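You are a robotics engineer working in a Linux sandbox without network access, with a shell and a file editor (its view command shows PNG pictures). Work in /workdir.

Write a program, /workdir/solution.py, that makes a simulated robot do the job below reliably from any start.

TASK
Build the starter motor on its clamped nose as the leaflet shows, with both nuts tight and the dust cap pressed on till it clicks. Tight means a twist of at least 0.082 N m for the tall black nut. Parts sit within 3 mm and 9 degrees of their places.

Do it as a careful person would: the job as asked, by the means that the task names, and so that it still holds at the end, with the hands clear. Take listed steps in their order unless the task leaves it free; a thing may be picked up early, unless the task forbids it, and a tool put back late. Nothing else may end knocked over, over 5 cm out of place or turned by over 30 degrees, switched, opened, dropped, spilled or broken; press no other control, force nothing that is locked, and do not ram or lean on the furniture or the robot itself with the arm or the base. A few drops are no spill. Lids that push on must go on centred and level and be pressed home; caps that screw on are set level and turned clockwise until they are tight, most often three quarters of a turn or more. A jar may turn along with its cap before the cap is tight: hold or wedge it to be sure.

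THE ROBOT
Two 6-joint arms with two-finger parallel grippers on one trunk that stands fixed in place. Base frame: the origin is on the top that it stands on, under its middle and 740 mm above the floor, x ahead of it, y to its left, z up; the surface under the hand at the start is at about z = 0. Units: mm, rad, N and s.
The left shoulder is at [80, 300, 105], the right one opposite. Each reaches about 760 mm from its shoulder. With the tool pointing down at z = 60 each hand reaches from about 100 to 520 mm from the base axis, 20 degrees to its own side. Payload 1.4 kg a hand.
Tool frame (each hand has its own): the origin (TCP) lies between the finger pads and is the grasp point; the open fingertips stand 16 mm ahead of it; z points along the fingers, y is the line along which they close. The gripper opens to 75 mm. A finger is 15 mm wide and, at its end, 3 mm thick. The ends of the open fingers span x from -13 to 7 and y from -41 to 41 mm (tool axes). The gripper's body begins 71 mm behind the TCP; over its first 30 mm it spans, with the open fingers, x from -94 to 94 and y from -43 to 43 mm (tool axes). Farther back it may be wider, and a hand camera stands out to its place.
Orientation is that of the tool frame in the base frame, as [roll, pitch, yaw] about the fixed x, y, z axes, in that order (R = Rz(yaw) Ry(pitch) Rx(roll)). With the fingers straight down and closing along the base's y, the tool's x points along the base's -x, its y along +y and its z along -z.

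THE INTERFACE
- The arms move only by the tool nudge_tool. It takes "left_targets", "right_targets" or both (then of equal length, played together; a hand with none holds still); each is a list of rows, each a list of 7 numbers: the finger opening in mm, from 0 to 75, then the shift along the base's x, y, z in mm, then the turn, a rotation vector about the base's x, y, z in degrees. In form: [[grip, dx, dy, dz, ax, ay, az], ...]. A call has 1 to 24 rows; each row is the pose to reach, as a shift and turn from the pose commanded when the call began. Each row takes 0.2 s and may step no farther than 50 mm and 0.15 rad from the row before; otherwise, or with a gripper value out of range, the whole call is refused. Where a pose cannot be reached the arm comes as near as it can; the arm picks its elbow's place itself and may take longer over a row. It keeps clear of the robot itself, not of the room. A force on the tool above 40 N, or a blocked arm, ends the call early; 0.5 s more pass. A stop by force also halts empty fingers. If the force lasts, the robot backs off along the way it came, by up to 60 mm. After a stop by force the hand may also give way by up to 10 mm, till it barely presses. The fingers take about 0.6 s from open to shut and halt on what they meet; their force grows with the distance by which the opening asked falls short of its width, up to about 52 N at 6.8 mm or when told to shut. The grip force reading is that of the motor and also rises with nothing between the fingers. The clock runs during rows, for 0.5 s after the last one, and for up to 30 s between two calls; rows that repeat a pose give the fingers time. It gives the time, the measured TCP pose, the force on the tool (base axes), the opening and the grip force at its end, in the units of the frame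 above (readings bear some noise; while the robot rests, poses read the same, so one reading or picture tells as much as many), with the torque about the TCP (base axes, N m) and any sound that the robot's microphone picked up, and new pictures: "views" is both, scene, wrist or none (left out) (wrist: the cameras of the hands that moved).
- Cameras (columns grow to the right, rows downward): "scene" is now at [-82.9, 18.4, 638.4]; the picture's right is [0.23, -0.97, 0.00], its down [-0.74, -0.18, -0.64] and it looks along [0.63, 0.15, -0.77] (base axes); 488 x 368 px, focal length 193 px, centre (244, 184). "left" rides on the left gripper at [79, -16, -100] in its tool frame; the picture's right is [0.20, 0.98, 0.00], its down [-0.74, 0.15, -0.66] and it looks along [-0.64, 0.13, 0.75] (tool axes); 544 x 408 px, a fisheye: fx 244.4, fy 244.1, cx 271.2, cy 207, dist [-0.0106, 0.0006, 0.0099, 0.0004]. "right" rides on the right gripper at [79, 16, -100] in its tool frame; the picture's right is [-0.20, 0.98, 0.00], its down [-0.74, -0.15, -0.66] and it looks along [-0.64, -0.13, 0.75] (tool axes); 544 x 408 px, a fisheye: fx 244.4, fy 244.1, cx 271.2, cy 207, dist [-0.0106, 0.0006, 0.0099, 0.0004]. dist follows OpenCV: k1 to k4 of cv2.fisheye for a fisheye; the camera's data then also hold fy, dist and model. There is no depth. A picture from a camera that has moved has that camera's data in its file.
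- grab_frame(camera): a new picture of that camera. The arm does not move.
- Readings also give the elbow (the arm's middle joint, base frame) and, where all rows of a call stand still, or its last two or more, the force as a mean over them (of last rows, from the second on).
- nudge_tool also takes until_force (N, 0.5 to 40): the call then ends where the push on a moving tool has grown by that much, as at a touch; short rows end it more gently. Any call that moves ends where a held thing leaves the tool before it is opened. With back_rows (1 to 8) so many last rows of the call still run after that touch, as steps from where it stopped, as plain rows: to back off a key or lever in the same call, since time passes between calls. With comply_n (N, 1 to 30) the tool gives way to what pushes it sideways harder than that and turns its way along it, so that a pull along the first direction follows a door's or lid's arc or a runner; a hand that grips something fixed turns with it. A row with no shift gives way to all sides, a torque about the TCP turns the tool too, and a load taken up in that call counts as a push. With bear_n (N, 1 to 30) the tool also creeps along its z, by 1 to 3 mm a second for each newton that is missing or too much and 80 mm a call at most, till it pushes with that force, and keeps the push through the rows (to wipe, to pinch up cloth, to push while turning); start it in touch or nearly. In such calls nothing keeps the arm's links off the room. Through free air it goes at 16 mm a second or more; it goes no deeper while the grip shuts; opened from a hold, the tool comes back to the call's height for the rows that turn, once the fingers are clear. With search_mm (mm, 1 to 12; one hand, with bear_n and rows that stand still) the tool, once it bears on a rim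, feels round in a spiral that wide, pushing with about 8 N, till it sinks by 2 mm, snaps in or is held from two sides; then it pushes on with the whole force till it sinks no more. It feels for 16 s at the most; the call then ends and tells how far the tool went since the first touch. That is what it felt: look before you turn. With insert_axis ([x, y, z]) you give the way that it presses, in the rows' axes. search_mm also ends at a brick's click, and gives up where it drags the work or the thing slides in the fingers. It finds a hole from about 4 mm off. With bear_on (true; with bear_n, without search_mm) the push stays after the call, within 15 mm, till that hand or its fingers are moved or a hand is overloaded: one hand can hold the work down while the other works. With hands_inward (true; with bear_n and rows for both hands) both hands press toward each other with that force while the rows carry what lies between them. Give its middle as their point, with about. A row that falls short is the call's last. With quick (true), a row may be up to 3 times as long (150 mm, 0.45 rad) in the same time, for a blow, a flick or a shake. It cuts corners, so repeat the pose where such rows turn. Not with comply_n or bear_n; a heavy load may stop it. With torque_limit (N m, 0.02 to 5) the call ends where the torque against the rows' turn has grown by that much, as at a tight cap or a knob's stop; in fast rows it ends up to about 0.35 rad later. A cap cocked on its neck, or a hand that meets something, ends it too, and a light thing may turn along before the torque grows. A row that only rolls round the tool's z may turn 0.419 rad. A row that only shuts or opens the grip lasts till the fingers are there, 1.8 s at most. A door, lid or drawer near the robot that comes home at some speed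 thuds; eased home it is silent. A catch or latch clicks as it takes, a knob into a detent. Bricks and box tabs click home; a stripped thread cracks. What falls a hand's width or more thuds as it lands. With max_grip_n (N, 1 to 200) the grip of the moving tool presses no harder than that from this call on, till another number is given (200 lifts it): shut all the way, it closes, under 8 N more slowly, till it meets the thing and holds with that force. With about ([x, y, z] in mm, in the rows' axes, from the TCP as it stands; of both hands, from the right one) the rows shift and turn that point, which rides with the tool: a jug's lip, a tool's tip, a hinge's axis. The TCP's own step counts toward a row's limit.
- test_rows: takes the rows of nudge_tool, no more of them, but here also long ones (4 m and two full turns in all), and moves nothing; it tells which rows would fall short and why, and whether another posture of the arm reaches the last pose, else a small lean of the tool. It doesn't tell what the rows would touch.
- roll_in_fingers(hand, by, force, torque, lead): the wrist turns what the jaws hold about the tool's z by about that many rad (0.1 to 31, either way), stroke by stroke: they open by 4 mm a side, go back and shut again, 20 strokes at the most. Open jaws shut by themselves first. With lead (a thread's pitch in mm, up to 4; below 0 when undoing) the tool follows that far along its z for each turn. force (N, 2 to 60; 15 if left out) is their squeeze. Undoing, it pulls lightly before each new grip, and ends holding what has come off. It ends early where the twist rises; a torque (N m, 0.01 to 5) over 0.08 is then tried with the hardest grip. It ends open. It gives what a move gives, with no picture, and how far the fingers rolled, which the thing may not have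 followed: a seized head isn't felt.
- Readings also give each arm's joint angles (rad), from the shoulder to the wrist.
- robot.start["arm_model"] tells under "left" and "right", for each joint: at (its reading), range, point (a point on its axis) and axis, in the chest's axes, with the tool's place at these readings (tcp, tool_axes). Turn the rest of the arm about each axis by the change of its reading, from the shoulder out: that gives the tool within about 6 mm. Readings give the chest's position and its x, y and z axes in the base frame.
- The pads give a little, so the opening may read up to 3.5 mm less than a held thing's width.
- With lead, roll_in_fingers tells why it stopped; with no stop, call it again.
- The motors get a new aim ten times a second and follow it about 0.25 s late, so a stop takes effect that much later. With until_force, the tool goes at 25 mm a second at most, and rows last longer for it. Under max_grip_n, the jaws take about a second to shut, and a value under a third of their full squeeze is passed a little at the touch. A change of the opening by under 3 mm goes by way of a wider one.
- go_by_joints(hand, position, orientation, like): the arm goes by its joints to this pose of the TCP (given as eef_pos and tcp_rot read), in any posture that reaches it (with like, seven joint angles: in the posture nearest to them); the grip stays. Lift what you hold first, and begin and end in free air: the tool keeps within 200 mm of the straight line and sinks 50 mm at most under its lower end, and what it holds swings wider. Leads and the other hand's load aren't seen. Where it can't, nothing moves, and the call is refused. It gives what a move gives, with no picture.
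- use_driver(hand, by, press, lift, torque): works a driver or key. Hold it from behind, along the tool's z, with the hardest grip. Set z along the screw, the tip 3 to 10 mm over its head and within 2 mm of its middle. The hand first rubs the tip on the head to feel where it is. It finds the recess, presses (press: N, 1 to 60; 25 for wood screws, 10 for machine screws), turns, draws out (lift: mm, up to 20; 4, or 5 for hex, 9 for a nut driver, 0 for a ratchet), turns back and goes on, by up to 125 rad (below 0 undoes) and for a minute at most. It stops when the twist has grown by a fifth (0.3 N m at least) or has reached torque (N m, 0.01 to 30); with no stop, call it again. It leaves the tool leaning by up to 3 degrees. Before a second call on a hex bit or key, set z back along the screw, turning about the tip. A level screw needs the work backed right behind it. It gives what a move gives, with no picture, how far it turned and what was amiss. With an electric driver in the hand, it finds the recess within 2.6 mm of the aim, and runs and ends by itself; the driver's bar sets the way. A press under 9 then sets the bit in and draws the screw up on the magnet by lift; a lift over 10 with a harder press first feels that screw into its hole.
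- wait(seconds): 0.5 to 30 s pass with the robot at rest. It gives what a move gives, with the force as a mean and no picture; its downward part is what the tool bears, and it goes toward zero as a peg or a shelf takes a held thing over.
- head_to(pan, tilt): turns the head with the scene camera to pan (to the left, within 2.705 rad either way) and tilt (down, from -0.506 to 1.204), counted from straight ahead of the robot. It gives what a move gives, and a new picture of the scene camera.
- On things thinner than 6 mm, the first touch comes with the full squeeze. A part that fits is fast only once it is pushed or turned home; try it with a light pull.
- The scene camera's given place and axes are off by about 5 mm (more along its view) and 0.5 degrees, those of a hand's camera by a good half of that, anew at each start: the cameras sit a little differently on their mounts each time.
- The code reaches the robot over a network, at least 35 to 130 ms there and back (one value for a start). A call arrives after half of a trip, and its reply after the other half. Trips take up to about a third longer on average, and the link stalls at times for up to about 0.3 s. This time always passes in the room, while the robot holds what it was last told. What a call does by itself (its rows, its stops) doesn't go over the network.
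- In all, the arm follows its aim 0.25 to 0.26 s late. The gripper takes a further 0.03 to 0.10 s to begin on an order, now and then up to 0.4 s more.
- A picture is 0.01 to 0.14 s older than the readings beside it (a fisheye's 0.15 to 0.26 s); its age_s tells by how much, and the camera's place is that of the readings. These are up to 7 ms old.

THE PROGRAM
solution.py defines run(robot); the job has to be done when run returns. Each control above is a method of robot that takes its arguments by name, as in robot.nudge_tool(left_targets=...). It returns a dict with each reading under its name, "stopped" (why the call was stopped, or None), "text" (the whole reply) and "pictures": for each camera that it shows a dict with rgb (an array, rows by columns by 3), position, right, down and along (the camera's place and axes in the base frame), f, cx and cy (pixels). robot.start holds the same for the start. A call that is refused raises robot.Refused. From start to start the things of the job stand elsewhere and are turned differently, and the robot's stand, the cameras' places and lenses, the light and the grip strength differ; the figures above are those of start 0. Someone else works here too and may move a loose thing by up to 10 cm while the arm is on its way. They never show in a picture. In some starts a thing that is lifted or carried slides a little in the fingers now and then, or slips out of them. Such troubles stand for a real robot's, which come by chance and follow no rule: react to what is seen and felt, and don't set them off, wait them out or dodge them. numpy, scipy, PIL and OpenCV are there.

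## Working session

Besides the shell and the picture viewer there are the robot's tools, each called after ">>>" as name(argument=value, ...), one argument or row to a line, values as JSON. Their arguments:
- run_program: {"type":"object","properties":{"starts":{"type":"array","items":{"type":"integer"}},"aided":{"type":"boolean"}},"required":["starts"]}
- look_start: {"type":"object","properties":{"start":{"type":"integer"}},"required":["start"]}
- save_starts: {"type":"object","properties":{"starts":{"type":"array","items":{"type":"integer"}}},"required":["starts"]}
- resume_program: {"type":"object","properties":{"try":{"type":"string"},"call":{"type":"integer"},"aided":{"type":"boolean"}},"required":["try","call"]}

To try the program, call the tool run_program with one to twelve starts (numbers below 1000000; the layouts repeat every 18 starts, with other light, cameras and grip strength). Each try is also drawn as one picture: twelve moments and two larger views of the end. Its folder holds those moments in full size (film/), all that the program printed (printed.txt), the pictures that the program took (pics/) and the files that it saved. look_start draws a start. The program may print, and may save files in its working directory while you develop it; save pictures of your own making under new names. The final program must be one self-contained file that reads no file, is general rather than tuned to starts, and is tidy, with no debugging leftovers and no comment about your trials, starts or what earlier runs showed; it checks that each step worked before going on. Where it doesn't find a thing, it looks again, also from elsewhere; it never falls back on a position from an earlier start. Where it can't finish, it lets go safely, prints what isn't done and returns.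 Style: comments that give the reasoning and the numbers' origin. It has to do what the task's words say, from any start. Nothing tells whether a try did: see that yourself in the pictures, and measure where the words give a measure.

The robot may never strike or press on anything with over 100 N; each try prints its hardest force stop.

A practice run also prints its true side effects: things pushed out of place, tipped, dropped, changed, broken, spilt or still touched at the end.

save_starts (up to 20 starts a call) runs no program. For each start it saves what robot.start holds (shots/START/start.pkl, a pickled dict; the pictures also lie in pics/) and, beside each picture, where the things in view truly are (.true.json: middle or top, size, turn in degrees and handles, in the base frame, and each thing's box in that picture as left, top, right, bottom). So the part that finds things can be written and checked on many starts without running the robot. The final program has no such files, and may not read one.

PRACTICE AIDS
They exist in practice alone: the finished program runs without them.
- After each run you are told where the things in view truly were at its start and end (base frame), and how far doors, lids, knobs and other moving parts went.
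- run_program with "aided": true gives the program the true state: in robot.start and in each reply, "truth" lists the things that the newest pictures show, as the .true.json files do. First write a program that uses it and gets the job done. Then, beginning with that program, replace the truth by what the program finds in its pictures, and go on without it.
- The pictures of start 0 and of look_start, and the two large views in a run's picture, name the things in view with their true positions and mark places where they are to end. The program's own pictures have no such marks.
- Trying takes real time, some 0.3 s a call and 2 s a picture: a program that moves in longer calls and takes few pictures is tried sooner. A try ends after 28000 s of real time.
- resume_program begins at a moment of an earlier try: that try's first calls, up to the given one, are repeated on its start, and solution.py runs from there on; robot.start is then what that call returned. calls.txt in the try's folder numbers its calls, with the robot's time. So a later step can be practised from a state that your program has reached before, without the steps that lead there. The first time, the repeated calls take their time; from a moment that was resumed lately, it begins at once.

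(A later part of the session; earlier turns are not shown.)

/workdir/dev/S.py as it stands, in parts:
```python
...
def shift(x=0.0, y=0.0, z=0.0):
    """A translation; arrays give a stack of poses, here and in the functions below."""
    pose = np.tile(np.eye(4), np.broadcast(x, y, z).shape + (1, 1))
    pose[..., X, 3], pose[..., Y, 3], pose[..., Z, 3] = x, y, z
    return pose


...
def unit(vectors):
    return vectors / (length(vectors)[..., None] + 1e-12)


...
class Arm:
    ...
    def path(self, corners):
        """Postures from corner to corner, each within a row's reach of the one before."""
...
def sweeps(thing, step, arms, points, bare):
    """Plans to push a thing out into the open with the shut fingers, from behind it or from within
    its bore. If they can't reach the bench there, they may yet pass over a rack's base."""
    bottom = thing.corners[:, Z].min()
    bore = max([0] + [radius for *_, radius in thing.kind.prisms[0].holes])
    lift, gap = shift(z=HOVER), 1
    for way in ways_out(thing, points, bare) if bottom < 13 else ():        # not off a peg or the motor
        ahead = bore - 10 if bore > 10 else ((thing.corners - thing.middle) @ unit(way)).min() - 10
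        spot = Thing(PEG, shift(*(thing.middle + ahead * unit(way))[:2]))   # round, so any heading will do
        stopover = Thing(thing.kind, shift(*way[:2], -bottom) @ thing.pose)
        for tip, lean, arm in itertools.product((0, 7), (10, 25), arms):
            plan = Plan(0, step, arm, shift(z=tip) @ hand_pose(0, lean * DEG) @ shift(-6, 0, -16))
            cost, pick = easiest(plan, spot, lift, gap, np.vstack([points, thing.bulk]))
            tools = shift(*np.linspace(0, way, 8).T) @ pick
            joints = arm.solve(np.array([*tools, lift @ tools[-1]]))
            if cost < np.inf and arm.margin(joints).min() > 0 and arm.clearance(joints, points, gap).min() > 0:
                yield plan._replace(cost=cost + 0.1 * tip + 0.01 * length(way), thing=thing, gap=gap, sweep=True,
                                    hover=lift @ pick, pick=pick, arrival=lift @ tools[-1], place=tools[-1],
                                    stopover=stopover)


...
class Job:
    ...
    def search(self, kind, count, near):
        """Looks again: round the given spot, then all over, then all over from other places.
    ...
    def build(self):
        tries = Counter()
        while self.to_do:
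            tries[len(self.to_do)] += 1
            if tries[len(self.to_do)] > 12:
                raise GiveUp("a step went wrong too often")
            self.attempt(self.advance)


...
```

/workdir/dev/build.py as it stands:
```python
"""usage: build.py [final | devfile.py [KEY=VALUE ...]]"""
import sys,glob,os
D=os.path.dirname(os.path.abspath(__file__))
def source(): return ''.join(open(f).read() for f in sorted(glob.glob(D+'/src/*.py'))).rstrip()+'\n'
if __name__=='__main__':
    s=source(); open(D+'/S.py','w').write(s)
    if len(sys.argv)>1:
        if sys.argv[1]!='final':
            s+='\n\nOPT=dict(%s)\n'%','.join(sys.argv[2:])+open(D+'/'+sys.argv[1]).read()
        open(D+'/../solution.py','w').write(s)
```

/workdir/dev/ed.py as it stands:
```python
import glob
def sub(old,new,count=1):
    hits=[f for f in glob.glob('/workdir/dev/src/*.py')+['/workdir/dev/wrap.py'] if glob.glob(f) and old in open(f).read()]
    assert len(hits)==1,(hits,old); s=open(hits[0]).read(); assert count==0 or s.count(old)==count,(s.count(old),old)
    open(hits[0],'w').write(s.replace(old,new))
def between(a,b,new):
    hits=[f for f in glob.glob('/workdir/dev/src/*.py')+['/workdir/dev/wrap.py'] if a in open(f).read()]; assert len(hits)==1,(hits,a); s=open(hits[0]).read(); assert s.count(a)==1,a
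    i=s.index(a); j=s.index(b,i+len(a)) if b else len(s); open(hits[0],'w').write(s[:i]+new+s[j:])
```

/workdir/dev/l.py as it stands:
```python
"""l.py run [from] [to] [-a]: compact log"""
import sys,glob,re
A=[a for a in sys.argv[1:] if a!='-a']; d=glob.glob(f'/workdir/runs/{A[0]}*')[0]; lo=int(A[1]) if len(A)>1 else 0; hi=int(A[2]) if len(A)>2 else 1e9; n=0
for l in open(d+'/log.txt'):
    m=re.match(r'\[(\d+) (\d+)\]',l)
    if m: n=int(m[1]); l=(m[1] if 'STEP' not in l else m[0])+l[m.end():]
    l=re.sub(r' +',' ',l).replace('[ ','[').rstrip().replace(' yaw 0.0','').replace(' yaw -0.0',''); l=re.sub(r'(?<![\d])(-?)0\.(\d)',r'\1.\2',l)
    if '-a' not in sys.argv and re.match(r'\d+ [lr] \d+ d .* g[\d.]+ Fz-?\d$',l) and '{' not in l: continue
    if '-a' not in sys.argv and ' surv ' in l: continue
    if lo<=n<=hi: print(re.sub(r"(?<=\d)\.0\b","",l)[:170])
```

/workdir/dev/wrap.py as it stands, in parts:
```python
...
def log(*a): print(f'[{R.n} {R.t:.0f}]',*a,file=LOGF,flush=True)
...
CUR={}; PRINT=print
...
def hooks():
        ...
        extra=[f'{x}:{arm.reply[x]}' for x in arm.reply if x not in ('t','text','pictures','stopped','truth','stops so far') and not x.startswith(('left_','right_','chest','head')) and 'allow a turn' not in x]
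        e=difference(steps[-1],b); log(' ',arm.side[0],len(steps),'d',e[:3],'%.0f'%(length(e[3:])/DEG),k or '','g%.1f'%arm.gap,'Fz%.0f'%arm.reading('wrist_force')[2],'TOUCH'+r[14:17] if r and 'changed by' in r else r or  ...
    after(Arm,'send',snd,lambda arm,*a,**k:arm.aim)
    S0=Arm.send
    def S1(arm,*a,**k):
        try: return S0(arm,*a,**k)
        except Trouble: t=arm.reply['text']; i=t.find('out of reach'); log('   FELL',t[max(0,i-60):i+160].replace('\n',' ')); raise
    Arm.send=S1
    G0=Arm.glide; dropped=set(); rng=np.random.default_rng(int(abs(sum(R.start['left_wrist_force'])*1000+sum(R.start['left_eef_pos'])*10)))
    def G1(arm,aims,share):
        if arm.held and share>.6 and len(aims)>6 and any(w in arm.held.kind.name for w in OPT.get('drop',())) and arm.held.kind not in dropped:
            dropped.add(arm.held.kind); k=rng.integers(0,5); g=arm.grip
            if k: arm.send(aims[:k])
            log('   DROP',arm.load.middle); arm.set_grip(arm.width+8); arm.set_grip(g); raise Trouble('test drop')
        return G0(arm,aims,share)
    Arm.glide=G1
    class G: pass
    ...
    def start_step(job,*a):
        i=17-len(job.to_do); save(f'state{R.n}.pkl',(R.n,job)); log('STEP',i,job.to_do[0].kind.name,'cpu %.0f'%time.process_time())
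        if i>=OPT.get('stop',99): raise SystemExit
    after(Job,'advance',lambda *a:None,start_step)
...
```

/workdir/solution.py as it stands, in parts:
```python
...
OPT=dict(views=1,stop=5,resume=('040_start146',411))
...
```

>>> resume_program(
  try="041_start174",
  call=126,
)

```text
start 174: the program ran to its end; ended at 178 s after 180 calls; force stops 0; side effects: sm gasket is still touched; picture: runs/044_start174/film.png
truly, at the start (base frame, mm): large black bearing middle [190.0, 186.0, 5.0], turned 159.0 degrees; green starter gasket middle [279.0, 355.0, 12.0], turned -98.0 degrees; starter armature middle [261.0, 215.0, 54.0], turned 158.0 degrees; black magnet can middle [435.0, 392.0, 25.0], turned 75.0 degrees; brown brush plate middle [167.0, 280.0, 5.0], turned 102.0 degrees; carbon brush middle [398.0, -153.0, 8.0], turned 174.0 degrees; carbon brush middle [497.0, 13.0, 8.0], turned -23.0 degrees; carbon brush middle [436.0, -26.0, 8.0], turned -136.0 degrees; carbon brush middle [460.0, -110.0, 8.0], turned 143.0 degrees; red thrust washer middle [376.0, 17.0, 15.0], turned -118.0 degrees; alloy end cover middle [470.0, 136.0, 14.0], turned -34.0 degrees; small blue bearing middle [309.0, -214.0, 5.0], turned 54.0 degrees; steel stud washer middle [355.0, -22.0, 15.0], turned -118.0 degrees; steel stud washer middle [335.0, -61.0, 15.0], turned -118.0 degrees; tall black nut middle [249.0, 145.0, 6.0], turned 133.0 degrees; tall black nut middle [481.0, -48.0, 6.0], turned -32.0 degrees
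truly, at the end (base frame, mm): large black bearing middle [348.0, 130.0, 53.0], turned 165.0 degrees; green starter gasket middle [335.0, 186.0, 178.0], turned 126.0 degrees; starter armature middle [261.0, 215.0, 54.0], turned 158.0 degrees; black magnet can middle [435.0, 392.0, 25.0], turned 75.0 degrees; brown brush plate middle [167.0, 280.0, 5.0], turned 102.0 degrees; carbon brush middle [398.0, -153.0, 8.0], turned 174.0 degrees; carbon brush middle [497.0, 13.0, 8.0], turned -23.0 degrees; carbon brush middle [436.0, -26.0, 8.0], turned -136.0 degrees; carbon brush middle [460.0, -110.0, 8.0], turned 143.0 degrees; alloy end cover middle [470.0, 136.0, 14.0], turned -34.0 degrees; small blue bearing middle [309.0, -214.0, 5.0], turned 54.0 degrees; tall black nut middle [481.0, -48.0, 6.0], turned -32.0 degrees; orange dust cap middle [175.0, -89.0, 7.0], turned -12.0 degrees; armature holder middle [378.0, 285.0, 16.0], turned -90.0 degrees; gasket rest middle [279.0, 355.0, 6.0], turned -98.0 degrees; pegged washer holder middle [355.0, -22.0, 9.0], turned -118.0 degrees
138 left arm finds no way
150 left arm finds no way
162 left arm finds no way
174 left arm finds no way
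186 left arm finds no way
198 left arm finds no way
210 left arm finds no way
222 left arm finds no way
234 left arm finds no way
246 left arm finds no way
258 left arm finds no way
270 left arm finds no way
270  tall black nut, tall black nut, orange dust cap, tightening the nuts.
282 left arm finds no way
294 left arm finds no way
306 left arm finds no way
306 The hands could not be drawn clear.
```

```bash
cd /workdir/dev; python l.py 044 | cut -c1-140; python build.py wrap.py views=1 stop=5 "resume=('040_start146',411)"
```

```text
[126 0] STEP 1 green starter gasket cpu 0
127 SHORT row 6: joint 4 at its end
128 SHORT row 6: joint 4 at its end
129 SHORT row 6: joint 4 at its end
130 SHORT row 6: joint 4 at its end
131 SHORT row 6: joint 4 at its end
132 SHORT row 7: joint 4 at its end
133 SHORT row 11: joint 4 at its end
134 SHORT row 11: joint 4 at its end
135 SHORT row 11: joint 4 at its end
136 SHORT row 11: joint 4 at its end
137 SHORT row 12: joint 4 at its end
138 SHORT row 13: joint 4 at its end
138 PRINT Trying again: the left arm finds no way
[138 0] STEP 1 green starter gasket cpu 1
139 SHORT row 6: joint 4 at its end
140 SHORT row 6: joint 4 at its end
141 SHORT row 6: joint 4 at its end
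142 SHORT row 6: joint 4 at its end
143 SHORT row 6: joint 4 at its end
144 SHORT row 7: joint 4 at its end
145 SHORT row 11: joint 4 at its end
146 SHORT row 11: joint 4 at its end
147 SHORT row 11: joint 4 at its end
148 SHORT row 11: joint 4 at its end
149 SHORT row 12: joint 4 at its end
150 SHORT row 13: joint 4 at its end
150 PRINT Trying again: the left arm finds no way
[150 0] STEP 1 green starter gasket cpu 1
151 SHORT row 6: joint 4 at its end
152 SHORT row 6: joint 4 at its end
153 SHORT row 6: joint 4 at its end
154 SHORT row 6: joint 4 at its end
155 SHORT row 6: joint 4 at its end
156 SHORT row 7: joint 4 at its end
157 SHORT row 11: joint 4 at its end
158 SHORT row 11: joint 4 at its end
159 SHORT row 11: joint 4 at its end
160 SHORT row 11: joint 4 at its end
161 SHORT row 12: joint 4 at its end
162 SHORT row 13: joint 4 at its end
162 PRINT Trying again: the left arm finds no way
[162 0] STEP 1 green starter gasket cpu 2
163 SHORT row 6: joint 4 at its end
164 SHORT row 6: joint 4 at its end
165 SHORT row 6: joint 4 at its end
166 SHORT row 6: joint 4 at its end
167 SHORT row 6: joint 4 at its end
168 SHORT row 7: joint 4 at its end
169 SHORT row 11: joint 4 at its end
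170 SHORT row 11: joint 4 at its end
171 SHORT row 11: joint 4 at its end
172 SHORT row 11: joint 4 at its end
173 SHORT row 12: joint 4 at its end
174 SHORT row 13: joint 4 at its end
174 PRINT Trying again: the left arm finds no way
[174 0] STEP 1 green starter gasket cpu 2
175 SHORT row 6: joint 4 at its end
176 SHORT row 6: joint 4 at its end
177 SHORT row 6: joint 4 at its end
178 SHORT row 6: joint 4 at its end
179 SHORT row 6: joint 4 at its end
180 SHORT row 7: joint 4 at its end
181 SHORT row 11: joint 4 at its end
182 SHORT row 11: joint 4 at its end
183 SHORT row 11: joint 4 at its end
184 SHORT row 11: joint 4 at its end
185 SHORT row 12: joint 4 at its end
186 SHORT row 13: joint 4 at its end
186 PRINT Trying again: the left arm finds no way
[186 0] STEP 1 green starter gasket cpu 2
187 SHORT row 6: joint 4 at its end
188 SHORT row 6: joint 4 at its end
189 SHORT row 6: joint 4 at its end
190 SHORT row 6: joint 4 at its end
191 SHORT row 6: joint 4 at its end
192 SHORT row 7: joint 4 at its end
193 SHORT row 11: joint 4 at its end
194 SHORT row 11: joint 4 at its end
195 SHORT row 11: joint 4 at its end
196 SHORT row 11: joint 4 at its end
197 SHORT row 12: joint 4 at its end
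198 SHORT row 13: joint 4 at its end
198 PRINT Trying again: the left arm finds no way
[198 0] STEP 1 green starter gasket cpu 3
199 SHORT row 6: joint 4 at its end
200 SHORT row 6: joint 4 at its end
201 SHORT row 6: joint 4 at its end
202 SHORT row 6: joint 4 at its end
203 SHORT row 6: joint 4 at its end
204 SHORT row 7: joint 4 at its end
205 SHORT row 11: joint 4 at its end
206 SHORT row 11: joint 4 at its end
207 SHORT row 11: joint 4 at its end
208 SHORT row 11: joint 4 at its end
209 SHORT row 12: joint 4 at its end
210 SHORT row 13: joint 4 at its end
210 PRINT Trying again: the left arm finds no way
[210 0] STEP 1 green starter gasket cpu 3
211 SHORT row 6: joint 4 at its end
212 SHORT row 6: joint 4 at its end
213 SHORT row 6: joint 4 at its end
214 SHORT row 6: joint 4 at its end
215 SHORT row 6: joint 4 at its end
216 SHORT row 7: joint 4 at its end
217 SHORT row 11: joint 4 at its end
218 SHORT row 11: joint 4 at its end
219 SHORT row 11: joint 4 at its end
220 SHORT row 11: joint 4 at its end
221 SHORT row 12: joint 4 at its end
222 SHORT row 13: joint 4 at its end
222 PRINT Trying again: the left arm finds no way
[222 0] STEP 1 green starter gasket cpu 4
223 SHORT row 6: joint 4 at its end
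224 SHORT row 6: joint 4 at its end
225 SHORT row 6: joint 4 at its end
226 SHORT row 6: joint 4 at its end
227 SHORT row 6: joint 4 at its end
228 SHORT row 7: joint 4 at its end
229 SHORT row 11: joint 4 at its end
230 SHORT row 11: joint 4 at its end
231 SHORT row 11: joint 4 at its end
232 SHORT row 11: joint 4 at its end
233 SHORT row 12: joint 4 at its end
234 SHORT row 13: joint 4 at its end
234 PRINT Trying again: the left arm finds no way
[234 0] STEP 1 green starter gasket cpu 4
235 SHORT row 6: joint 4 at its end
236 SHORT row 6: joint 4 at its end
237 SHORT row 6: joint 4 at its end
238 SHORT row 6: joint 4 at its end
239 SHORT row 6: joint 4 at its end
240 SHORT row 7: joint 4 at its end
241 SHORT row 11: joint 4 at its end
242 SHORT row 11: joint 4 at its end
243 SHORT row 11: joint 4 at its end
244 SHORT row 11: joint 4 at its end
245 SHORT row 12: joint 4 at its end
246 SHORT row 13: joint 4 at its end
246 PRINT Trying again: the left arm finds no way
[246 0] STEP 1 green starter gasket cpu 4
247 SHORT row 6: joint 4 at its end
248 SHORT row 6: joint 4 at its end
249 SHORT row 6: joint 4 at its end
250 SHORT row 6: joint 4 at its end
251 SHORT row 6: joint 4 at its end
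252 SHORT row 7: joint 4 at its end
253 SHORT row 11: joint 4 at its end
254 SHORT row 11: joint 4 at its end
255 SHORT row 11: joint 4 at its end
256 SHORT row 11: joint 4 at its end
257 SHORT row 12: joint 4 at its end
258 SHORT row 13: joint 4 at its end
258 PRINT Trying again: the left arm finds no way
[258 0] STEP 1 green starter gasket cpu 5
259 SHORT row 6: joint 4 at its end
260 SHORT row 6: joint 4 at its end
261 SHORT row 6: joint 4 at its end
262 SHORT row 6: joint 4 at its end
263 SHORT row 6: joint 4 at its end
264 SHORT row 7: joint 4 at its end
265 SHORT row 11: joint 4 at its end
266 SHORT row 11: joint 4 at its end
267 SHORT row 11: joint 4 at its end
268 SHORT row 11: joint 4 at its end
269 SHORT row 12: joint 4 at its end
270 SHORT row 13: joint 4 at its end
270 PRINT Trying again: the left arm finds no way
270 PRINT Stopped, because a step went wrong too often. Not done: green starter gasket, starter armature, black magnet can, brown brush plat
271 SHORT row 7: joint 4 at its end
272 SHORT row 7: joint 4 at its end
273 SHORT row 7: joint 4 at its end
274 SHORT row 7: joint 4 at its end
275 SHORT row 7: joint 4 at its end
276 SHORT row 8: joint 4 at its end
277 SHORT row 10: joint 4 at its end
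278 SHORT row 10: joint 4 at its end
279 SHORT row 10: joint 4 at its end
280 SHORT row 10: joint 4 at its end
281 SHORT row 12: joint 4 at its end
282 SHORT row 13: joint 4 at its end
282 PRINT Trying again: the left arm finds no way
283 SHORT row 7: joint 4 at its end
284 SHORT row 7: joint 4 at its end
285 SHORT row 7: joint 4 at its end
286 SHORT row 7: joint 4 at its end
287 SHORT row 7: joint 4 at its end
288 SHORT row 8: joint 4 at its end
289 SHORT row 10: joint 4 at its end
290 SHORT row 10: joint 4 at its end
291 SHORT row 10: joint 4 at its end
292 SHORT row 10: joint 4 at its end
293 SHORT row 12: joint 4 at its end
294 SHORT row 13: joint 4 at its end
294 PRINT Trying again: the left arm finds no way
295 SHORT row 7: joint 4 at its end
296 SHORT row 7: joint 4 at its end
297 SHORT row 7: joint 4 at its end
298 SHORT row 7: joint 4 at its end
299 SHORT row 7: joint 4 at its end
300 SHORT row 8: joint 4 at its end
301 SHORT row 10: joint 4 at its end
302 SHORT row 10: joint 4 at its end
303 SHORT row 10: joint 4 at its end
304 SHORT row 10: joint 4 at its end
305 SHORT row 12: joint 4 at its end
306 SHORT row 13: joint 4 at its end
306 PRINT Trying again: the left arm finds no way
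306 PRINT The hands could not be drawn clear.
306 END cpu 6
```

>>> resume_program(
  try="040_start146",
  call=411,
)

```text
start 146: the program ran to its end; ended at 590 s after 44 calls; force stops 1, the hardest at 52 N; side effects: none; picture: runs/045_start146/film.png
truly, at the start (base frame, mm): large black bearing middle [449.0, 161.0, 5.0], turned 49.0 degrees; green starter gasket middle [257.0, 391.0, 12.0], turned -106.0 degrees; starter armature middle [275.0, 264.0, 54.0], turned -108.0 degrees; black magnet can middle [167.0, 180.0, 25.0], turned 177.0 degrees; brown brush plate middle [471.0, 285.0, 5.0], turned 95.0 degrees; carbon brush middle [345.0, -117.0, 8.0], turned -34.0 degrees; carbon brush middle [322.0, 290.0, 8.0], turned -176.0 degrees; carbon brush middle [352.0, 26.0, 8.0], turned 58.0 degrees; alloy end cover middle [240.0, 78.0, 14.0], turned -83.0 degrees; small blue bearing middle [489.0, 45.0, 5.0], turned 124.0 degrees; steel stud washer middle [278.0, -53.0, 15.0], turned -113.0 degrees; tall black nut middle [389.0, -188.0, 6.0], turned -75.0 degrees; tall black nut middle [307.0, -226.0, 6.0], turned 122.0 degrees; orange dust cap middle [469.0, -112.0, 7.0], turned 109.0 degrees; armature holder middle [378.0, 285.0, 16.0], turned -90.0 degrees; five-pole core middle [435.0, -326.0, 6.0], turned -76.0 degrees
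truly, at the end (base frame, mm): green starter gasket middle [348.0, 130.0, 51.0], turned 90.0 degrees; starter armature middle [347.0, 130.0, 86.0], turned 179.0 degrees; black magnet can middle [348.0, 130.0, 77.0], turned 167.0 degrees; brown brush plate middle [348.0, 129.0, 107.0], turned -90.0 degrees; carbon brush middle [345.0, -117.0, 8.0], turned -34.0 degrees; red thrust washer middle [296.0, -12.0, 15.0], turned -113.0 degrees; alloy end cover middle [240.0, 78.0, 14.0], turned -83.0 degrees; small blue bearing middle [489.0, 45.0, 5.0], turned 124.0 degrees; steel stud washer middle [278.0, -53.0, 15.0], turned -113.0 degrees; steel stud washer middle [261.0, -93.0, 15.0], turned -113.0 degrees; tall black nut middle [389.0, -188.0, 6.0], turned -75.0 degrees; tall black nut middle [307.0, -226.0, 6.0], turned 122.0 degrees; orange dust cap middle [469.0, -112.0, 7.0], turned 109.0 degrees; armature holder middle [378.0, 285.0, 16.0], turned -90.0 degrees; starter leaflet middle [625.0, 140.0, 133.0], turned -91.0 degrees; pegged washer holder middle [278.0, -53.0, 9.0], turned -113.0 degrees
```

```bash
cd /workdir/dev; python l.py 045 | cut -c1-140
```

```text
[411 0] STEP 4 brown brush plate cpu 0
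413 plan 4 left cost 1.5 lean 25 RELAY [448.6 324.7 4.5] SWEEP [426.9 304.6 24]
414 l 2 d [.0 .0 .0] 0 g.0 Fz16
417 like [426.1 301.6 4.5] [-1.4 -1.9 .0] 1 L41 s41 p69
[424 547] STEP 4 brown brush plate cpu 5
426 plan 4 left cost 1.2 lean 18
430 like [442.6 313.3 4.5] [-4.7 -9.5 .0] 4 L41 s41 p55
437 load [-.0 .5 -.5] [-.0 .1 .1] s40
441 line_up m1.9/44 [-4.2 1.2 56]
443 line_up m.5/42 [-1.2 -.4 45.9]
445 line_up m.6/43 [-.1 .5 47.4]
447 peck m.4/40 [-.7 -.4 38.2]
448 l 10 d [-.1 -.6 -37.3] 0 {'until_force': 9} g55.4 Fz3
449 l 3 d [.0 -.1 -3.4] 0 g55.4 Fz10
450 sink m.7/41 [-.4 -.0 1.7]
453 g m.4/31
455 g m1.5/32
455 SEAT ok s21
[455 590] STEP 5 carbon brush cpu 11
455 END cpu 11
```

```bash
cd /workdir/dev; cat > e1.py <<'EOF'
from ed import *
sub("tools = shift(*np.linspace(0, way, 8).T) @ pick","tools = shift(*np.linspace(0, way + 10 * unit(way), 8).T) @ pick")
sub("if tries[len(self.to_do)] > 12:","if tries[len(self.to_do)] > 20:")
sub("dropped=set();","dropped=Counter();")
sub("arm.held.kind not in dropped:","dropped[arm.held.kind]<OPT.get('times',1):")
sub("dropped.add(arm.held.kind); k=rng.integers(0,5)","dropped[arm.held.kind]+=1; k=rng.integers(0,min(len(aims)-1,OPT.get('rows',5)))")
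sub("        if i>=OPT.get('stop',99): raise SystemExit","        CUR[i]=CUR.get(i,0)+1\n        if i>=OPT.get('stop',99) or CUR[i]>OPT.get('most',99): raise SystemExit")
EOF
python e1.py; python build.py wrap.py views=1 stop=5 "drop=('e','a')" times=2 rows=13 most=11
```

```text
(no output)
```

>>> run_program(
  starts=[180,183,185,192,195,197],
)

```text
start 180: the program ran to its end; ended at 569 s after 411 calls; force stops 0; side effects: none; picture: runs/046_start180/film.png
truly, at the start (base frame, mm): large black bearing middle [139.0, 47.0, 5.0], turned 107.0 degrees; green starter gasket middle [299.0, 285.0, 12.0], turned -53.0 degrees; starter armature middle [449.0, 260.0, 54.0], turned -116.0 degrees; black magnet can middle [179.0, 196.0, 25.0], turned -141.0 degrees; brown brush plate middle [285.0, 155.0, 5.0], turned -111.0 degrees; carbon brush middle [530.0, -155.0, 8.0], turned -92.0 degrees; carbon brush middle [506.0, -309.0, 8.0], turned -94.0 degrees; alloy end cover middle [383.0, -115.0, 14.0], turned 37.0 degrees; small blue bearing middle [459.0, -254.0, 5.0], turned 140.0 degrees; steel stud washer middle [258.0, -92.0, 15.0], turned -62.0 degrees; steel stud washer middle [278.0, -131.0, 15.0], turned -62.0 degrees; tall black nut middle [404.0, 111.0, 6.0], turned -113.0 degrees; tall black nut middle [594.0, -311.0, 6.0], turned -128.0 degrees; orange dust cap middle [303.0, -259.0, 7.0], turned -56.0 degrees; gasket rest middle [299.0, 285.0, 6.0], turned -53.0 degrees; armature holder middle [378.0, 185.0, 16.0], turned -90.0 degrees
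truly, at the end (base frame, mm): large black bearing middle [348.0, 30.0, 53.0], turned 85.0 degrees; green starter gasket middle [356.0, 187.0, 33.0], turned -68.0 degrees; starter armature middle [449.0, 260.0, 54.0], turned -116.0 degrees; black magnet can middle [179.0, 196.0, 25.0], turned -141.0 degrees; brown brush plate middle [285.0, 155.0, 5.0], turned -111.0 degrees; carbon brush middle [530.0, -155.0, 8.0], turned -92.0 degrees; carbon brush middle [506.0, -309.0, 8.0], turned -94.0 degrees; carbon brush middle [201.0, 100.0, 8.0], turned -52.0 degrees; carbon brush middle [512.0, -218.0, 8.0], turned 7.0 degrees; red thrust washer middle [237.0, -53.0, 15.0], turned -62.0 degrees; alloy end cover middle [383.0, -115.0, 14.0], turned 37.0 degrees; small blue bearing middle [459.0, -254.0, 5.0], turned 140.0 degrees; tall black nut middle [404.0, 111.0, 6.0], turned -113.0 degrees; tall black nut middle [594.0, -311.0, 6.0], turned -128.0 degrees; orange dust cap middle [303.0, -259.0, 7.0], turned -56.0 degrees; armature holder middle [378.0, 185.0, 16.0], turned -90.0 degrees
235 Trying again: no hand can bring the green starter gasket to its place
257 Trying again: no hand can bring the green starter gasket to its place
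279 Trying again: no hand can bring the green starter gasket to its place
301 Trying again: no hand can bring the green starter gasket to its place
323 Trying again: no hand can bring the green starter gasket to its place
345 Trying again: no hand can bring the green starter gasket to its place
367 Trying again: no hand can bring the green starter gasket to its place
389 Trying again: no hand can bring the green starter gasket to its place
411 Trying again: no hand can bring the green starter gasket to its place

start 183: the program ran to its end; ended at 985 s after 759 calls; force stops 0; side effects: none; picture: runs/046_start183/film.png
truly, at the start (base frame, mm): large black bearing middle [492.0, -8.0, 5.0], turned -117.0 degrees; green starter gasket middle [220.0, 289.0, 12.0], turned -110.0 degrees; starter armature middle [282.0, -57.0, 54.0], turned -28.0 degrees; black magnet can middle [194.0, 184.0, 25.0], turned 105.0 degrees; brown brush plate middle [396.0, 288.0, 5.0], turned -164.0 degrees; carbon brush middle [340.0, -281.0, 8.0], turned -113.0 degrees; carbon brush middle [281.0, -162.0, 8.0], turned 57.0 degrees; carbon brush middle [297.0, 110.0, 8.0], turned 111.0 degrees; red thrust washer middle [394.0, -89.0, 15.0], turned -123.0 degrees; alloy end cover middle [135.0, -51.0, 14.0], turned -51.0 degrees; small blue bearing middle [487.0, -92.0, 5.0], turned 79.0 degrees; steel stud washer middle [370.0, -127.0, 15.0], turned -123.0 degrees; steel stud washer middle [347.0, -164.0, 15.0], turned -123.0 degrees; tall black nut middle [500.0, 127.0, 6.0], turned 24.0 degrees; tall black nut middle [550.0, -218.0, 6.0], turned 106.0 degrees; orange dust cap middle [227.0, -158.0, 7.0], turned -86.0 degrees
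truly, at the end (base frame, mm): green starter gasket middle [348.0, 30.0, 51.0], turned -90.0 degrees; starter armature middle [348.0, 29.0, 86.0], turned 98.0 degrees; black magnet can middle [348.0, 30.0, 77.0], turned 75.0 degrees; brown brush plate middle [348.0, 30.0, 107.0], turned 90.0 degrees; carbon brush middle [340.0, -281.0, 8.0], turned -113.0 degrees; carbon brush middle [207.0, 18.0, 8.0], turned -89.0 degrees; carbon brush middle [281.0, -162.0, 8.0], turned 57.0 degrees; carbon brush middle [297.0, 110.0, 8.0], turned 111.0 degrees; red thrust washer middle [394.0, -89.0, 15.0], turned -123.0 degrees; alloy end cover middle [135.0, -51.0, 14.0], turned -51.0 degrees; small blue bearing middle [487.0, -92.0, 5.0], turned 79.0 degrees; steel stud washer middle [370.0, -127.0, 15.0], turned -123.0 degrees; steel stud washer middle [347.0, -164.0, 15.0], turned -123.0 degrees; tall black nut middle [500.0, 127.0, 6.0], turned 24.0 degrees; tall black nut middle [550.0, -218.0, 6.0], turned 106.0 degrees; orange dust cap middle [227.0, -158.0, 7.0], turned -86.0 degrees
518 black magnet can isn't where it was

start 185: the program ran to its end; ended at 646 s after 486 calls; force stops 0; side effects: none; picture: runs/046_start185/film.png
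truly, at the start (base frame, mm): large black bearing middle [368.0, 293.0, 5.0], turned 115.0 degrees; green starter gasket middle [246.0, 288.0, 12.0], turned -93.0 degrees; starter armature middle [314.0, -25.0, 60.0], turned -164.0 degrees; black magnet can middle [478.0, -51.0, 25.0], turned -175.0 degrees; brown brush plate middle [145.0, 0.0, 5.0], turned -52.0 degrees; carbon brush middle [403.0, -94.0, 8.0], turned -135.0 degrees; red thrust washer middle [253.0, -100.0, 15.0], turned -75.0 degrees; alloy end cover middle [435.0, -174.0, 14.0], turned 151.0 degrees; small blue bearing middle [464.0, 55.0, 5.0], turned -95.0 degrees; steel stud washer middle [265.0, -143.0, 15.0], turned -75.0 degrees; steel stud washer middle [276.0, -185.0, 15.0], turned -75.0 degrees; tall black nut middle [472.0, -272.0, 6.0], turned -59.0 degrees; tall black nut middle [437.0, 130.0, 6.0], turned 51.0 degrees; orange dust cap middle [170.0, -186.0, 7.0], turned 171.0 degrees; armature holder middle [378.0, 185.0, 16.0], turned -90.0 degrees; copper lighting coil middle [323.0, -395.0, 15.0], turned 177.0 degrees
truly, at the end (base frame, mm): large black bearing middle [348.0, 30.0, 53.0], turned 108.0 degrees; green starter gasket middle [347.0, 74.0, 36.0], turned -114.0 degrees; starter armature middle [314.0, -25.0, 60.0], turned -164.0 degrees; black magnet can middle [478.0, -51.0, 25.0], turned -175.0 degrees; brown brush plate middle [145.0, 0.0, 5.0], turned -52.0 degrees; carbon brush middle [403.0, -94.0, 8.0], turned -135.0 degrees; carbon brush middle [266.0, -25.0, 8.0], turned -117.0 degrees; carbon brush middle [184.0, -74.0, 8.0], turned 160.0 degrees; red thrust washer middle [253.0, -100.0, 15.0], turned -75.0 degrees; alloy end cover middle [435.0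, -174.0, 14.0], turned 151.0 degrees; small blue bearing middle [464.0, 55.0, 5.0], turned -95.0 degrees; steel stud washer middle [265.0, -143.0, 15.0], turned -75.0 degrees; steel stud washer middle [276.0, -185.0, 15.0], turned -75.0 degrees; tall black nut middle [472.0, -272.0, 6.0], turned -59.0 degrees; tall black nut middle [437.0, 130.0, 6.0], turned 51.0 degrees; orange dust cap middle [170.0, -186.0, 7.0], turned 171.0 degrees
283 Trying again: no hand can bring the green starter gasket to its place
312 Trying again: no hand can bring the green starter gasket to its place
341 Trying again: no hand can bring the green starter gasket to its place
370 Trying again: no hand can bring the green starter gasket to its place
399 Trying again: no hand can bring the green starter gasket to its place
428 Trying again: no hand can bring the green starter gasket to its place
457 Trying again: no hand can bring the green starter gasket to its place
486 Trying again: no hand can bring the green starter gasket to its place

start 192: the program ran to its end; ended at 422 s after 373 calls; force stops 0; side effects: none; picture: runs/046_start192/film.png
truly, at the start (base frame, mm): large black bearing middle [190.0, 186.0, 5.0], turned 159.0 degrees; green starter gasket middle [279.0, 355.0, 12.0], turned -98.0 degrees; starter armature middle [261.0, 215.0, 54.0], turned 158.0 degrees; black magnet can middle [435.0, 392.0, 25.0], turned 75.0 degrees; brown brush plate middle [167.0, 280.0, 5.0], turned 102.0 degrees; carbon brush middle [398.0, -153.0, 8.0], turned 174.0 degrees; carbon brush middle [497.0, 13.0, 8.0], turned -23.0 degrees; carbon brush middle [436.0, -26.0, 8.0], turned -136.0 degrees; carbon brush middle [460.0, -110.0, 8.0], turned 143.0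 degrees; red thrust washer middle [376.0, 17.0, 15.0], turned -118.0 degrees; alloy end cover middle [470.0, 136.0, 14.0], turned -34.0 degrees; small blue bearing middle [309.0, -214.0, 5.0], turned 54.0 degrees; steel stud washer middle [355.0, -22.0, 15.0], turned -118.0 degrees; steel stud washer middle [335.0, -61.0, 15.0], turned -118.0 degrees; tall black nut middle [249.0, 145.0, 6.0], turned 133.0 degrees; tall black nut middle [481.0, -48.0, 6.0], turned -32.0 degrees
truly, at the end (base frame, mm): large black bearing middle [348.0, 130.0, 53.0], turned 165.0 degrees; green starter gasket middle [304.0, 350.0, 8.0], turned -45.0 degrees; starter armature middle [261.0, 215.0, 54.0], turned 158.0 degrees; black magnet can middle [435.0, 392.0, 25.0], turned 75.0 degrees; brown brush plate middle [167.0, 280.0, 5.0], turned 102.0 degrees; carbon brush middle [398.0, -153.0, 8.0], turned 174.0 degrees; carbon brush middle [497.0, 13.0, 8.0], turned -23.0 degrees; carbon brush middle [436.0, -26.0, 8.0], turned -136.0 degrees; carbon brush middle [460.0, -110.0, 8.0], turned 143.0 degrees; alloy end cover middle [470.0, 136.0, 14.0], turned -34.0 degrees; small blue bearing middle [309.0, -214.0, 5.0], turned 54.0 degrees; steel stud washer middle [335.0, -61.0, 15.0], turned -118.0 degrees; tall black nut middle [249.0, 145.0, 6.0], turned 133.0 degrees; tall black nut middle [481.0, -48.0, 6.0], turned -32.0 degrees; orange dust cap middle [175.0, -89.0, 7.0], turned -12.0 degrees; gasket rest middle [292.0, 364.0, 6.0], turned -92.0 degrees
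235 fingers missed the green starter gasket
248 fingers missed the green starter gasket
259 fingers missed the green starter gasket
265 green starter gasket has turned
271 green starter gasket has turned
283 fingers missed the green starter gasket
289 green starter gasket isn't where it was
317 green starter gasket isn't where it was
367 fingers missed the green starter gasket
373 green starter gasket isn't where it was

start 195: the program ran to its end; ended at 1089 s after 948 calls; force stops 0; side effects: none; picture: runs/046_start195/film.png
truly, at the start (base frame, mm): large black bearing middle [334.0, -78.0, 5.0], turned -129.0 degrees; green starter gasket middle [298.0, 288.0, 12.0], turned -60.0 degrees; starter armature middle [378.0, 89.0, 60.0], turned -118.0 degrees; black magnet can middle [267.0, 174.0, 25.0], turned -74.0 degrees; brown brush plate middle [451.0, 279.0, 5.0], turned -98.0 degrees; carbon brush middle [479.0, 36.0, 8.0], turned 98.0 degrees; carbon brush middle [442.0, 162.0, 8.0], turned 132.0 degrees; carbon brush middle [325.0, -238.0, 8.0], turned 119.0 degrees; carbon brush middle [380.0, -170.0, 8.0], turned 154.0 degrees; alloy end cover middle [199.0, 56.0, 14.0], turned -140.0 degrees; small blue bearing middle [495.0, -286.0, 5.0], turned 25.0 degrees; steel stud washer middle [257.0, -149.0, 15.0], turned -68.0 degrees; steel stud washer middle [273.0, -189.0, 15.0], turned -68.0 degrees; tall black nut middle [425.0, -180.0, 6.0], turned 27.0 degrees; tall black nut middle [346.0, -199.0, 6.0], turned -117.0 degrees; orange dust cap middle [382.0, -249.0, 7.0], turned -154.0 degrees
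truly, at the end (base frame, mm): large black bearing middle [376.0, -136.0, 13.0], turned 103.0 degrees; green starter gasket middle [298.0, 288.0, 12.0], turned -60.0 degrees; starter armature middle [378.0, 89.0, 60.0], turned -118.0 degrees; black magnet can middle [267.0, 174.0, 25.0], turned -74.0 degrees; brown brush plate middle [451.0, 279.0, 5.0], turned -98.0 degrees; alloy end cover middle [199.0, 56.0, 14.0], turned -140.0 degrees; small blue bearing middle [495.0, -286.0, 5.0], turned 25.0 degrees; orange dust cap middle [382.0, -249.0, 7.0], turned -154.0 degrees; five-pole core middle [435.0, -425.0, 6.0], turned -76.0 degrees; copper lighting coil middle [323.0, -395.0, 15.0], turned 177.0 degrees; green charging coil middle [323.0, -465.0, 15.0], turned -173.0 degrees; green charging coil middle [263.0, -430.0, 15.0], turned -177.0 degrees; copper lighting coil middle [263.0, -360.0, 15.0], turned 174.0 degrees; cream source coil middle [264.0, -500.0, 18.0], turned -176.0 degrees; stator leaflet middle [632.0, -650.0, 133.0], turned -90.0 degrees; gasket rest middle [298.0, 288.0, 6.0], turned -60.0 degrees
134 large black bearing isn't where it was
234 fingers missed the large black bearing
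240 large black bearing isn't where it was
354 large black bearing isn't where it was
468 large black bearing isn't where it was
588 large black bearing isn't where it was
708 large black bearing isn't where it was
828 large black bearing isn't where it was
948 large black bearing isn't where it was

start 197: the program ran to its end; ended at 501 s after 423 calls; force stops 0; side effects: none; picture: runs/046_start197/film.png
truly, at the start (base frame, mm): large black bearing middle [140.0, -30.0, 5.0], turned 125.0 degrees; green starter gasket middle [286.0, 299.0, 12.0], turned -84.0 degrees; starter armature middle [336.0, -28.0, 60.0], turned -48.0 degrees; black magnet can middle [130.0, 207.0, 25.0], turned 25.0 degrees; brown brush plate middle [427.0, 153.0, 5.0], turned 87.0 degrees; carbon brush middle [384.0, -29.0, 8.0], turned 69.0 degrees; carbon brush middle [451.0, -68.0, 8.0], turned -105.0 degrees; carbon brush middle [305.0, 120.0, 8.0], turned -154.0 degrees; carbon brush middle [432.0, 46.0, 8.0], turned -129.0 degrees; red thrust washer middle [353.0, -163.0, 15.0], turned -77.0 degrees; alloy end cover middle [196.0, 98.0, 14.0], turned -167.0 degrees; small blue bearing middle [195.0, -240.0, 5.0], turned 53.0 degrees; steel stud washer middle [362.0, -205.0, 15.0], turned -77.0 degrees; steel stud washer middle [372.0, -248.0, 15.0], turned -77.0 degrees; tall black nut middle [251.0, -102.0, 6.0], turned 57.0 degrees; orange dust cap middle [279.0, -242.0, 7.0], turned -68.0 degrees
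truly, at the end (base frame, mm): large black bearing middle [298.0, 30.0, 53.0], turned 71.0 degrees; green starter gasket middle [327.0, 304.0, 3.0], turned -74.0 degrees; starter armature middle [336.0, -28.0, 60.0], turned -48.0 degrees; black magnet can middle [130.0, 207.0, 25.0], turned 25.0 degrees; brown brush plate middle [427.0, 153.0, 5.0], turned 87.0 degrees; carbon brush middle [384.0, -29.0, 8.0], turned 69.0 degrees; carbon brush middle [451.0, -68.0, 8.0], turned -105.0 degrees; carbon brush middle [305.0, 120.0, 8.0], turned -154.0 degrees; red thrust washer middle [353.0, -163.0, 15.0], turned -77.0 degrees; alloy end cover middle [196.0, 98.0, 14.0], turned -167.0 degrees; small blue bearing middle [195.0, -240.0, 5.0], turned 53.0 degrees; steel stud washer middle [362.0, -205.0, 15.0], turned -77.0 degrees; steel stud washer middle [372.0, -248.0, 15.0], turned -77.0 degrees; tall black nut middle [251.0, -102.0, 6.0], turned 57.0 degrees; tall black nut middle [144.0, -79.0, 6.0], turned -140.0 degrees; orange dust cap middle [279.0, -242.0, 7.0], turned -68.0 degrees
90 large black bearing isn't where it was
315 fingers missed the green starter gasket
326 fingers missed the green starter gasket
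337 fingers missed the green starter gasket
350 fingers missed the green starter gasket
361 fingers missed the green starter gasket
372 fingers missed the green starter gasket
378 green starter gasket isn't where it was
411 fingers missed the green starter gasket
423 fingers missed the green starter gasket
```

```bash
cd /workdir/dev; for r in "046_start192 200 373" "046_start197 280 423"; do python l.py $r | grep -v STEP | cut -c1-110 | grep -v "Trying" | head -48; done; rm -f ../tmp/a.png; python - <<'EOF'
import cv2,glob,numpy as np,os
ims=[]
for r,lo in (('046_start192',220),('046_start197',300)):
    fs=[f for f in sorted(glob.glob(f'/workdir/runs/{r}/dbg/*.png')) if int(os.path.basename(f)[:4])>lo][:8]
    ims+=[cv2.resize(cv2.imread(f),(250,250)) for f in fs]
cv2.imwrite('/workdir/tmp/a.png',np.vstack([np.hstack(ims[i:i+4]) for i in range(0,16,4)]))
EOF
```

```text
200 l 2 d [.0 .0 .0] 0 g64.3 Fz0 heard:thud
223 find green starter gasket 7 [280 341 12]
225 plan 1 left cost 1.3 lean 25
229 like [276.3 342 12] [-3.5 1.3 .0] 177 L26 s26 p93
237 plan 1 left cost 1.2 lean 18
241 like [282.1 345.2 12] [5.8 3.1 .0] 4 L31 s31 p95
250 plan 1 left cost 2.4 lean 40
254 like [279 354.7 12] [-3.1 9.5 .0] 168 L20 s20 p66
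261 plan 1 left cost 2.4 lean 32
265 like [288.1 358.7 12] [9.1 4 .0] 91 L22 s22 p43
267 plan 1 left cost 2.5 lean 25
271 like [283.4 346.8 12] [-4.7 -11.9 .0] 92 L25 s25 p82
273 plan 1 left cost 2.1 lean 18
277 like [293.2 347.9 12] [9.8 1.1 .0] 8 L26 s26 p66
285 plan 1 left cost 1.5 lean 32
289 like [290.1 352.3 12] [-3.1 4.4 .0] 72 L19 s19 p48
311 find green starter gasket 7 [295 351 12]
313 plan 1 left cost 2.7 lean 32
317 like [288.3 349.6 12] [-6.7 -.9 .0] 172 L20 s20 p57
339 find green starter gasket 7 [295 351 12]
357 plan 1 left cost 2.4 lean 25 RELAY [261 33 1]
362 like [293.2 354 12] [-1.5 3.4 .0] 0 L26 s26 p68
369 plan 1 left cost 2.5 lean 18
373 like [290.3 352.8 12] [-2.8 -1.2 .0] 1 L20 s20 p68
373 END cpu 80
280 DROP [345.2 299.4 183.2]
281 l 2 d [.0 .0 .0] 0 g64.5 Fz-0 heard:thud
304 find green starter gasket 7 [334 298 12]
306 plan 1 left cost 1.5 lean 18
310 like [333.4 306.6 12] [-.8 8.2 .0] 3 L26 s26 p93
317 plan 1 left cost 1.2 lean 25
321 like [321.4 305.8 12] [-12 -.8 .0] 177 L28 s28 p89
328 plan 1 left cost 1.6 lean 32
332 like [324.7 311.1 12] [3.2 5.3 .0] 1 L25 s25 p84
339 plan 1 left cost 1.4 lean 32
343 like [318.3 308 12] [-6.3 -3.1 .0] -0 L26 s26 p68
352 plan 1 left cost 1.7 lean 25
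356 like [324.8 309.3 12] [6.5 1.4 .0] 1 L27 s27 p84
363 plan 1 left cost 1.5 lean 18
367 like [324 305.4 12] [-.8 -3.9 .0] -1 L28 s28 p91
374 plan 1 left cost 1.6 lean 25
378 like [333.4 296.8 12] [9.4 -8.7 .0] 3 L14 s14 p61
400 find green starter gasket 7 [333 298 12]
402 plan 1 left cost 1.5 lean 32
406 like [330 308.5 12] [-3.4 10.4 .0] 8 L23 s23 p68
413 plan 1 left cost 1.4 lean 18
417 like [322.2 303.5 12] [-7.8 -5 .0] 173 L29 s29 p91
423 END cpu 72
```

View /workdir/tmp/a.png

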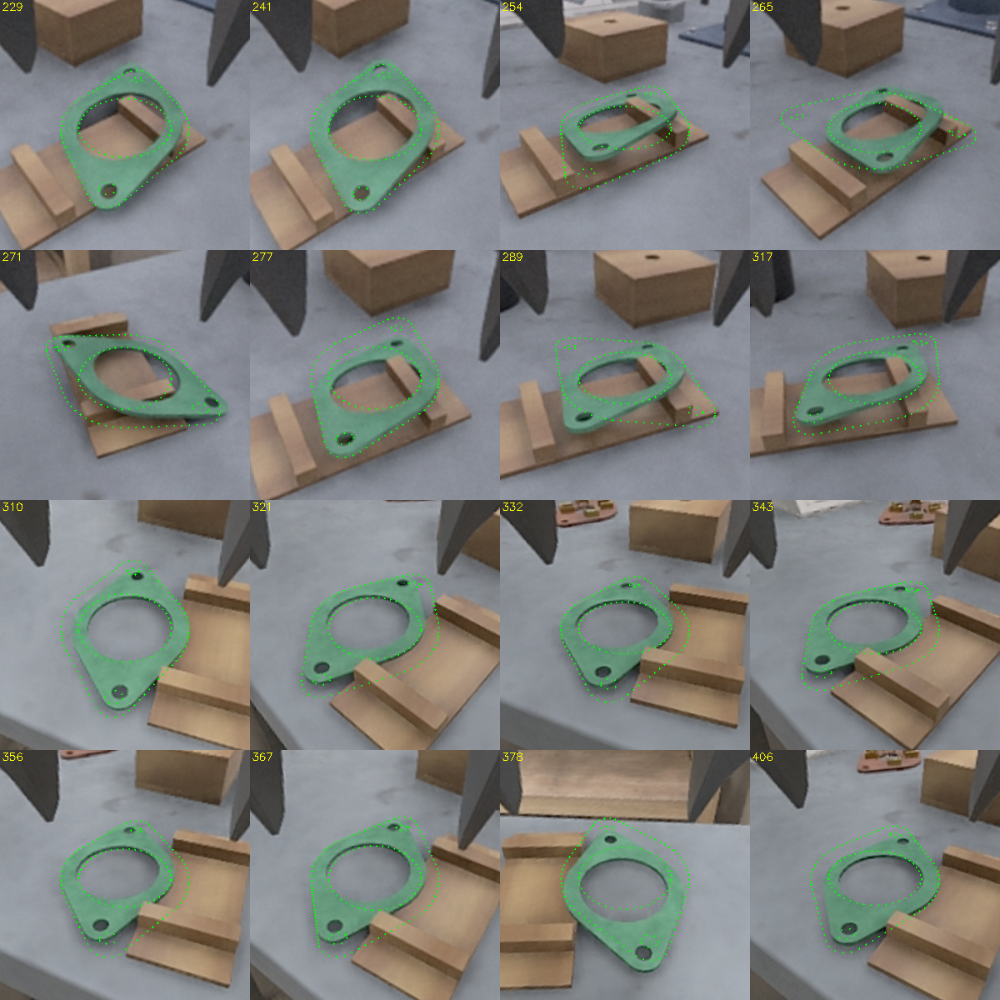

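```bash
cd /workdir/dev; cat > t15.py <<'EOF'
import glob,re,sys
tot=0;lifts=0
for f in sorted(sum((glob.glob('/workdir/runs/'+a+'*/log.txt') for a in sys.argv[1:]),[])):
    L=open(f).read().split('\n'); tot+=1; n=0; out=[]; like=''; kind=''
    for i,l in enumerate(L):
        m=re.search(r'STEP \d+ (.*) cpu',l)
        if m: kind=m[1]
        if ' like ' in l: n+=1; like=re.search(r'like (\[.*?\])',l); like=like[1] if like else ''
        if 'PRINT' in l and ('left the' in l or 'slipped' in l):
            nx=next((x for x in L[i:] if ' find ' in x and '[' in x.split(' find ')[1]),'')
            row=re.search(r'row (\d+)',l); pl=any('line_up' in x or 'peck' in x for x in L[i-4:i])
            out.append(re.sub(r' +',' ',f"#{n} {kind.split()[-1]} row {row[1] if row else 0}{' FIT'*pl} {re.sub(r'[.][0-9]','',like)}->{nx[nx.rfind('['):]}"))
    if out: print(f.split('/')[3],*out,sep='; ')
print(tot)
EOF
python t15.py 02 03 04 | cut -c1-200
```

```text
031_start38; #1 bearing row 1 [442 181 5]->[425.6, 163.7, 5.0]), False)]
032_start19; #0 bearing row 1 ->
033_start19; #4 armature row 5 [346 204 53]->[]
033_start27; #2 gasket row 0 FIT [150 158 12]->[]
038_start117; #1 bearing row 3 [247 177 5]->[ 389 -415 5]
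038_start125; #1 bearing row 5 [136 -29 5]->[135 -28 5]
039_start129; #7 armature row 7 [281 -60 53]->[290 -57 54]
040_start148; #2 bearing row 9 [ 251 -117 5]->[ 283 -137 5]
040_start151; #21 washer row 3 [ 166 -105 1]->[ 170 -108 1]
041_start164; #5 plate row 0 [459 305 4]->[460 306 4]; #5 plate row 1 [459 305 4]->[460 306 4]
041_start169; #3 armature row 0 [475 95 53]->[477 98 54]; #3 armature row 1 [475 95 53]->[477 98 54]; #6 plate row 5 [467 205 4]->[469 201 4]
041_start174; #2 gasket row 9 [275 356 12]->[307 366 1]
041_start178; #3 armature row 7 [482 189 53]->[453 190 19]L
79
```

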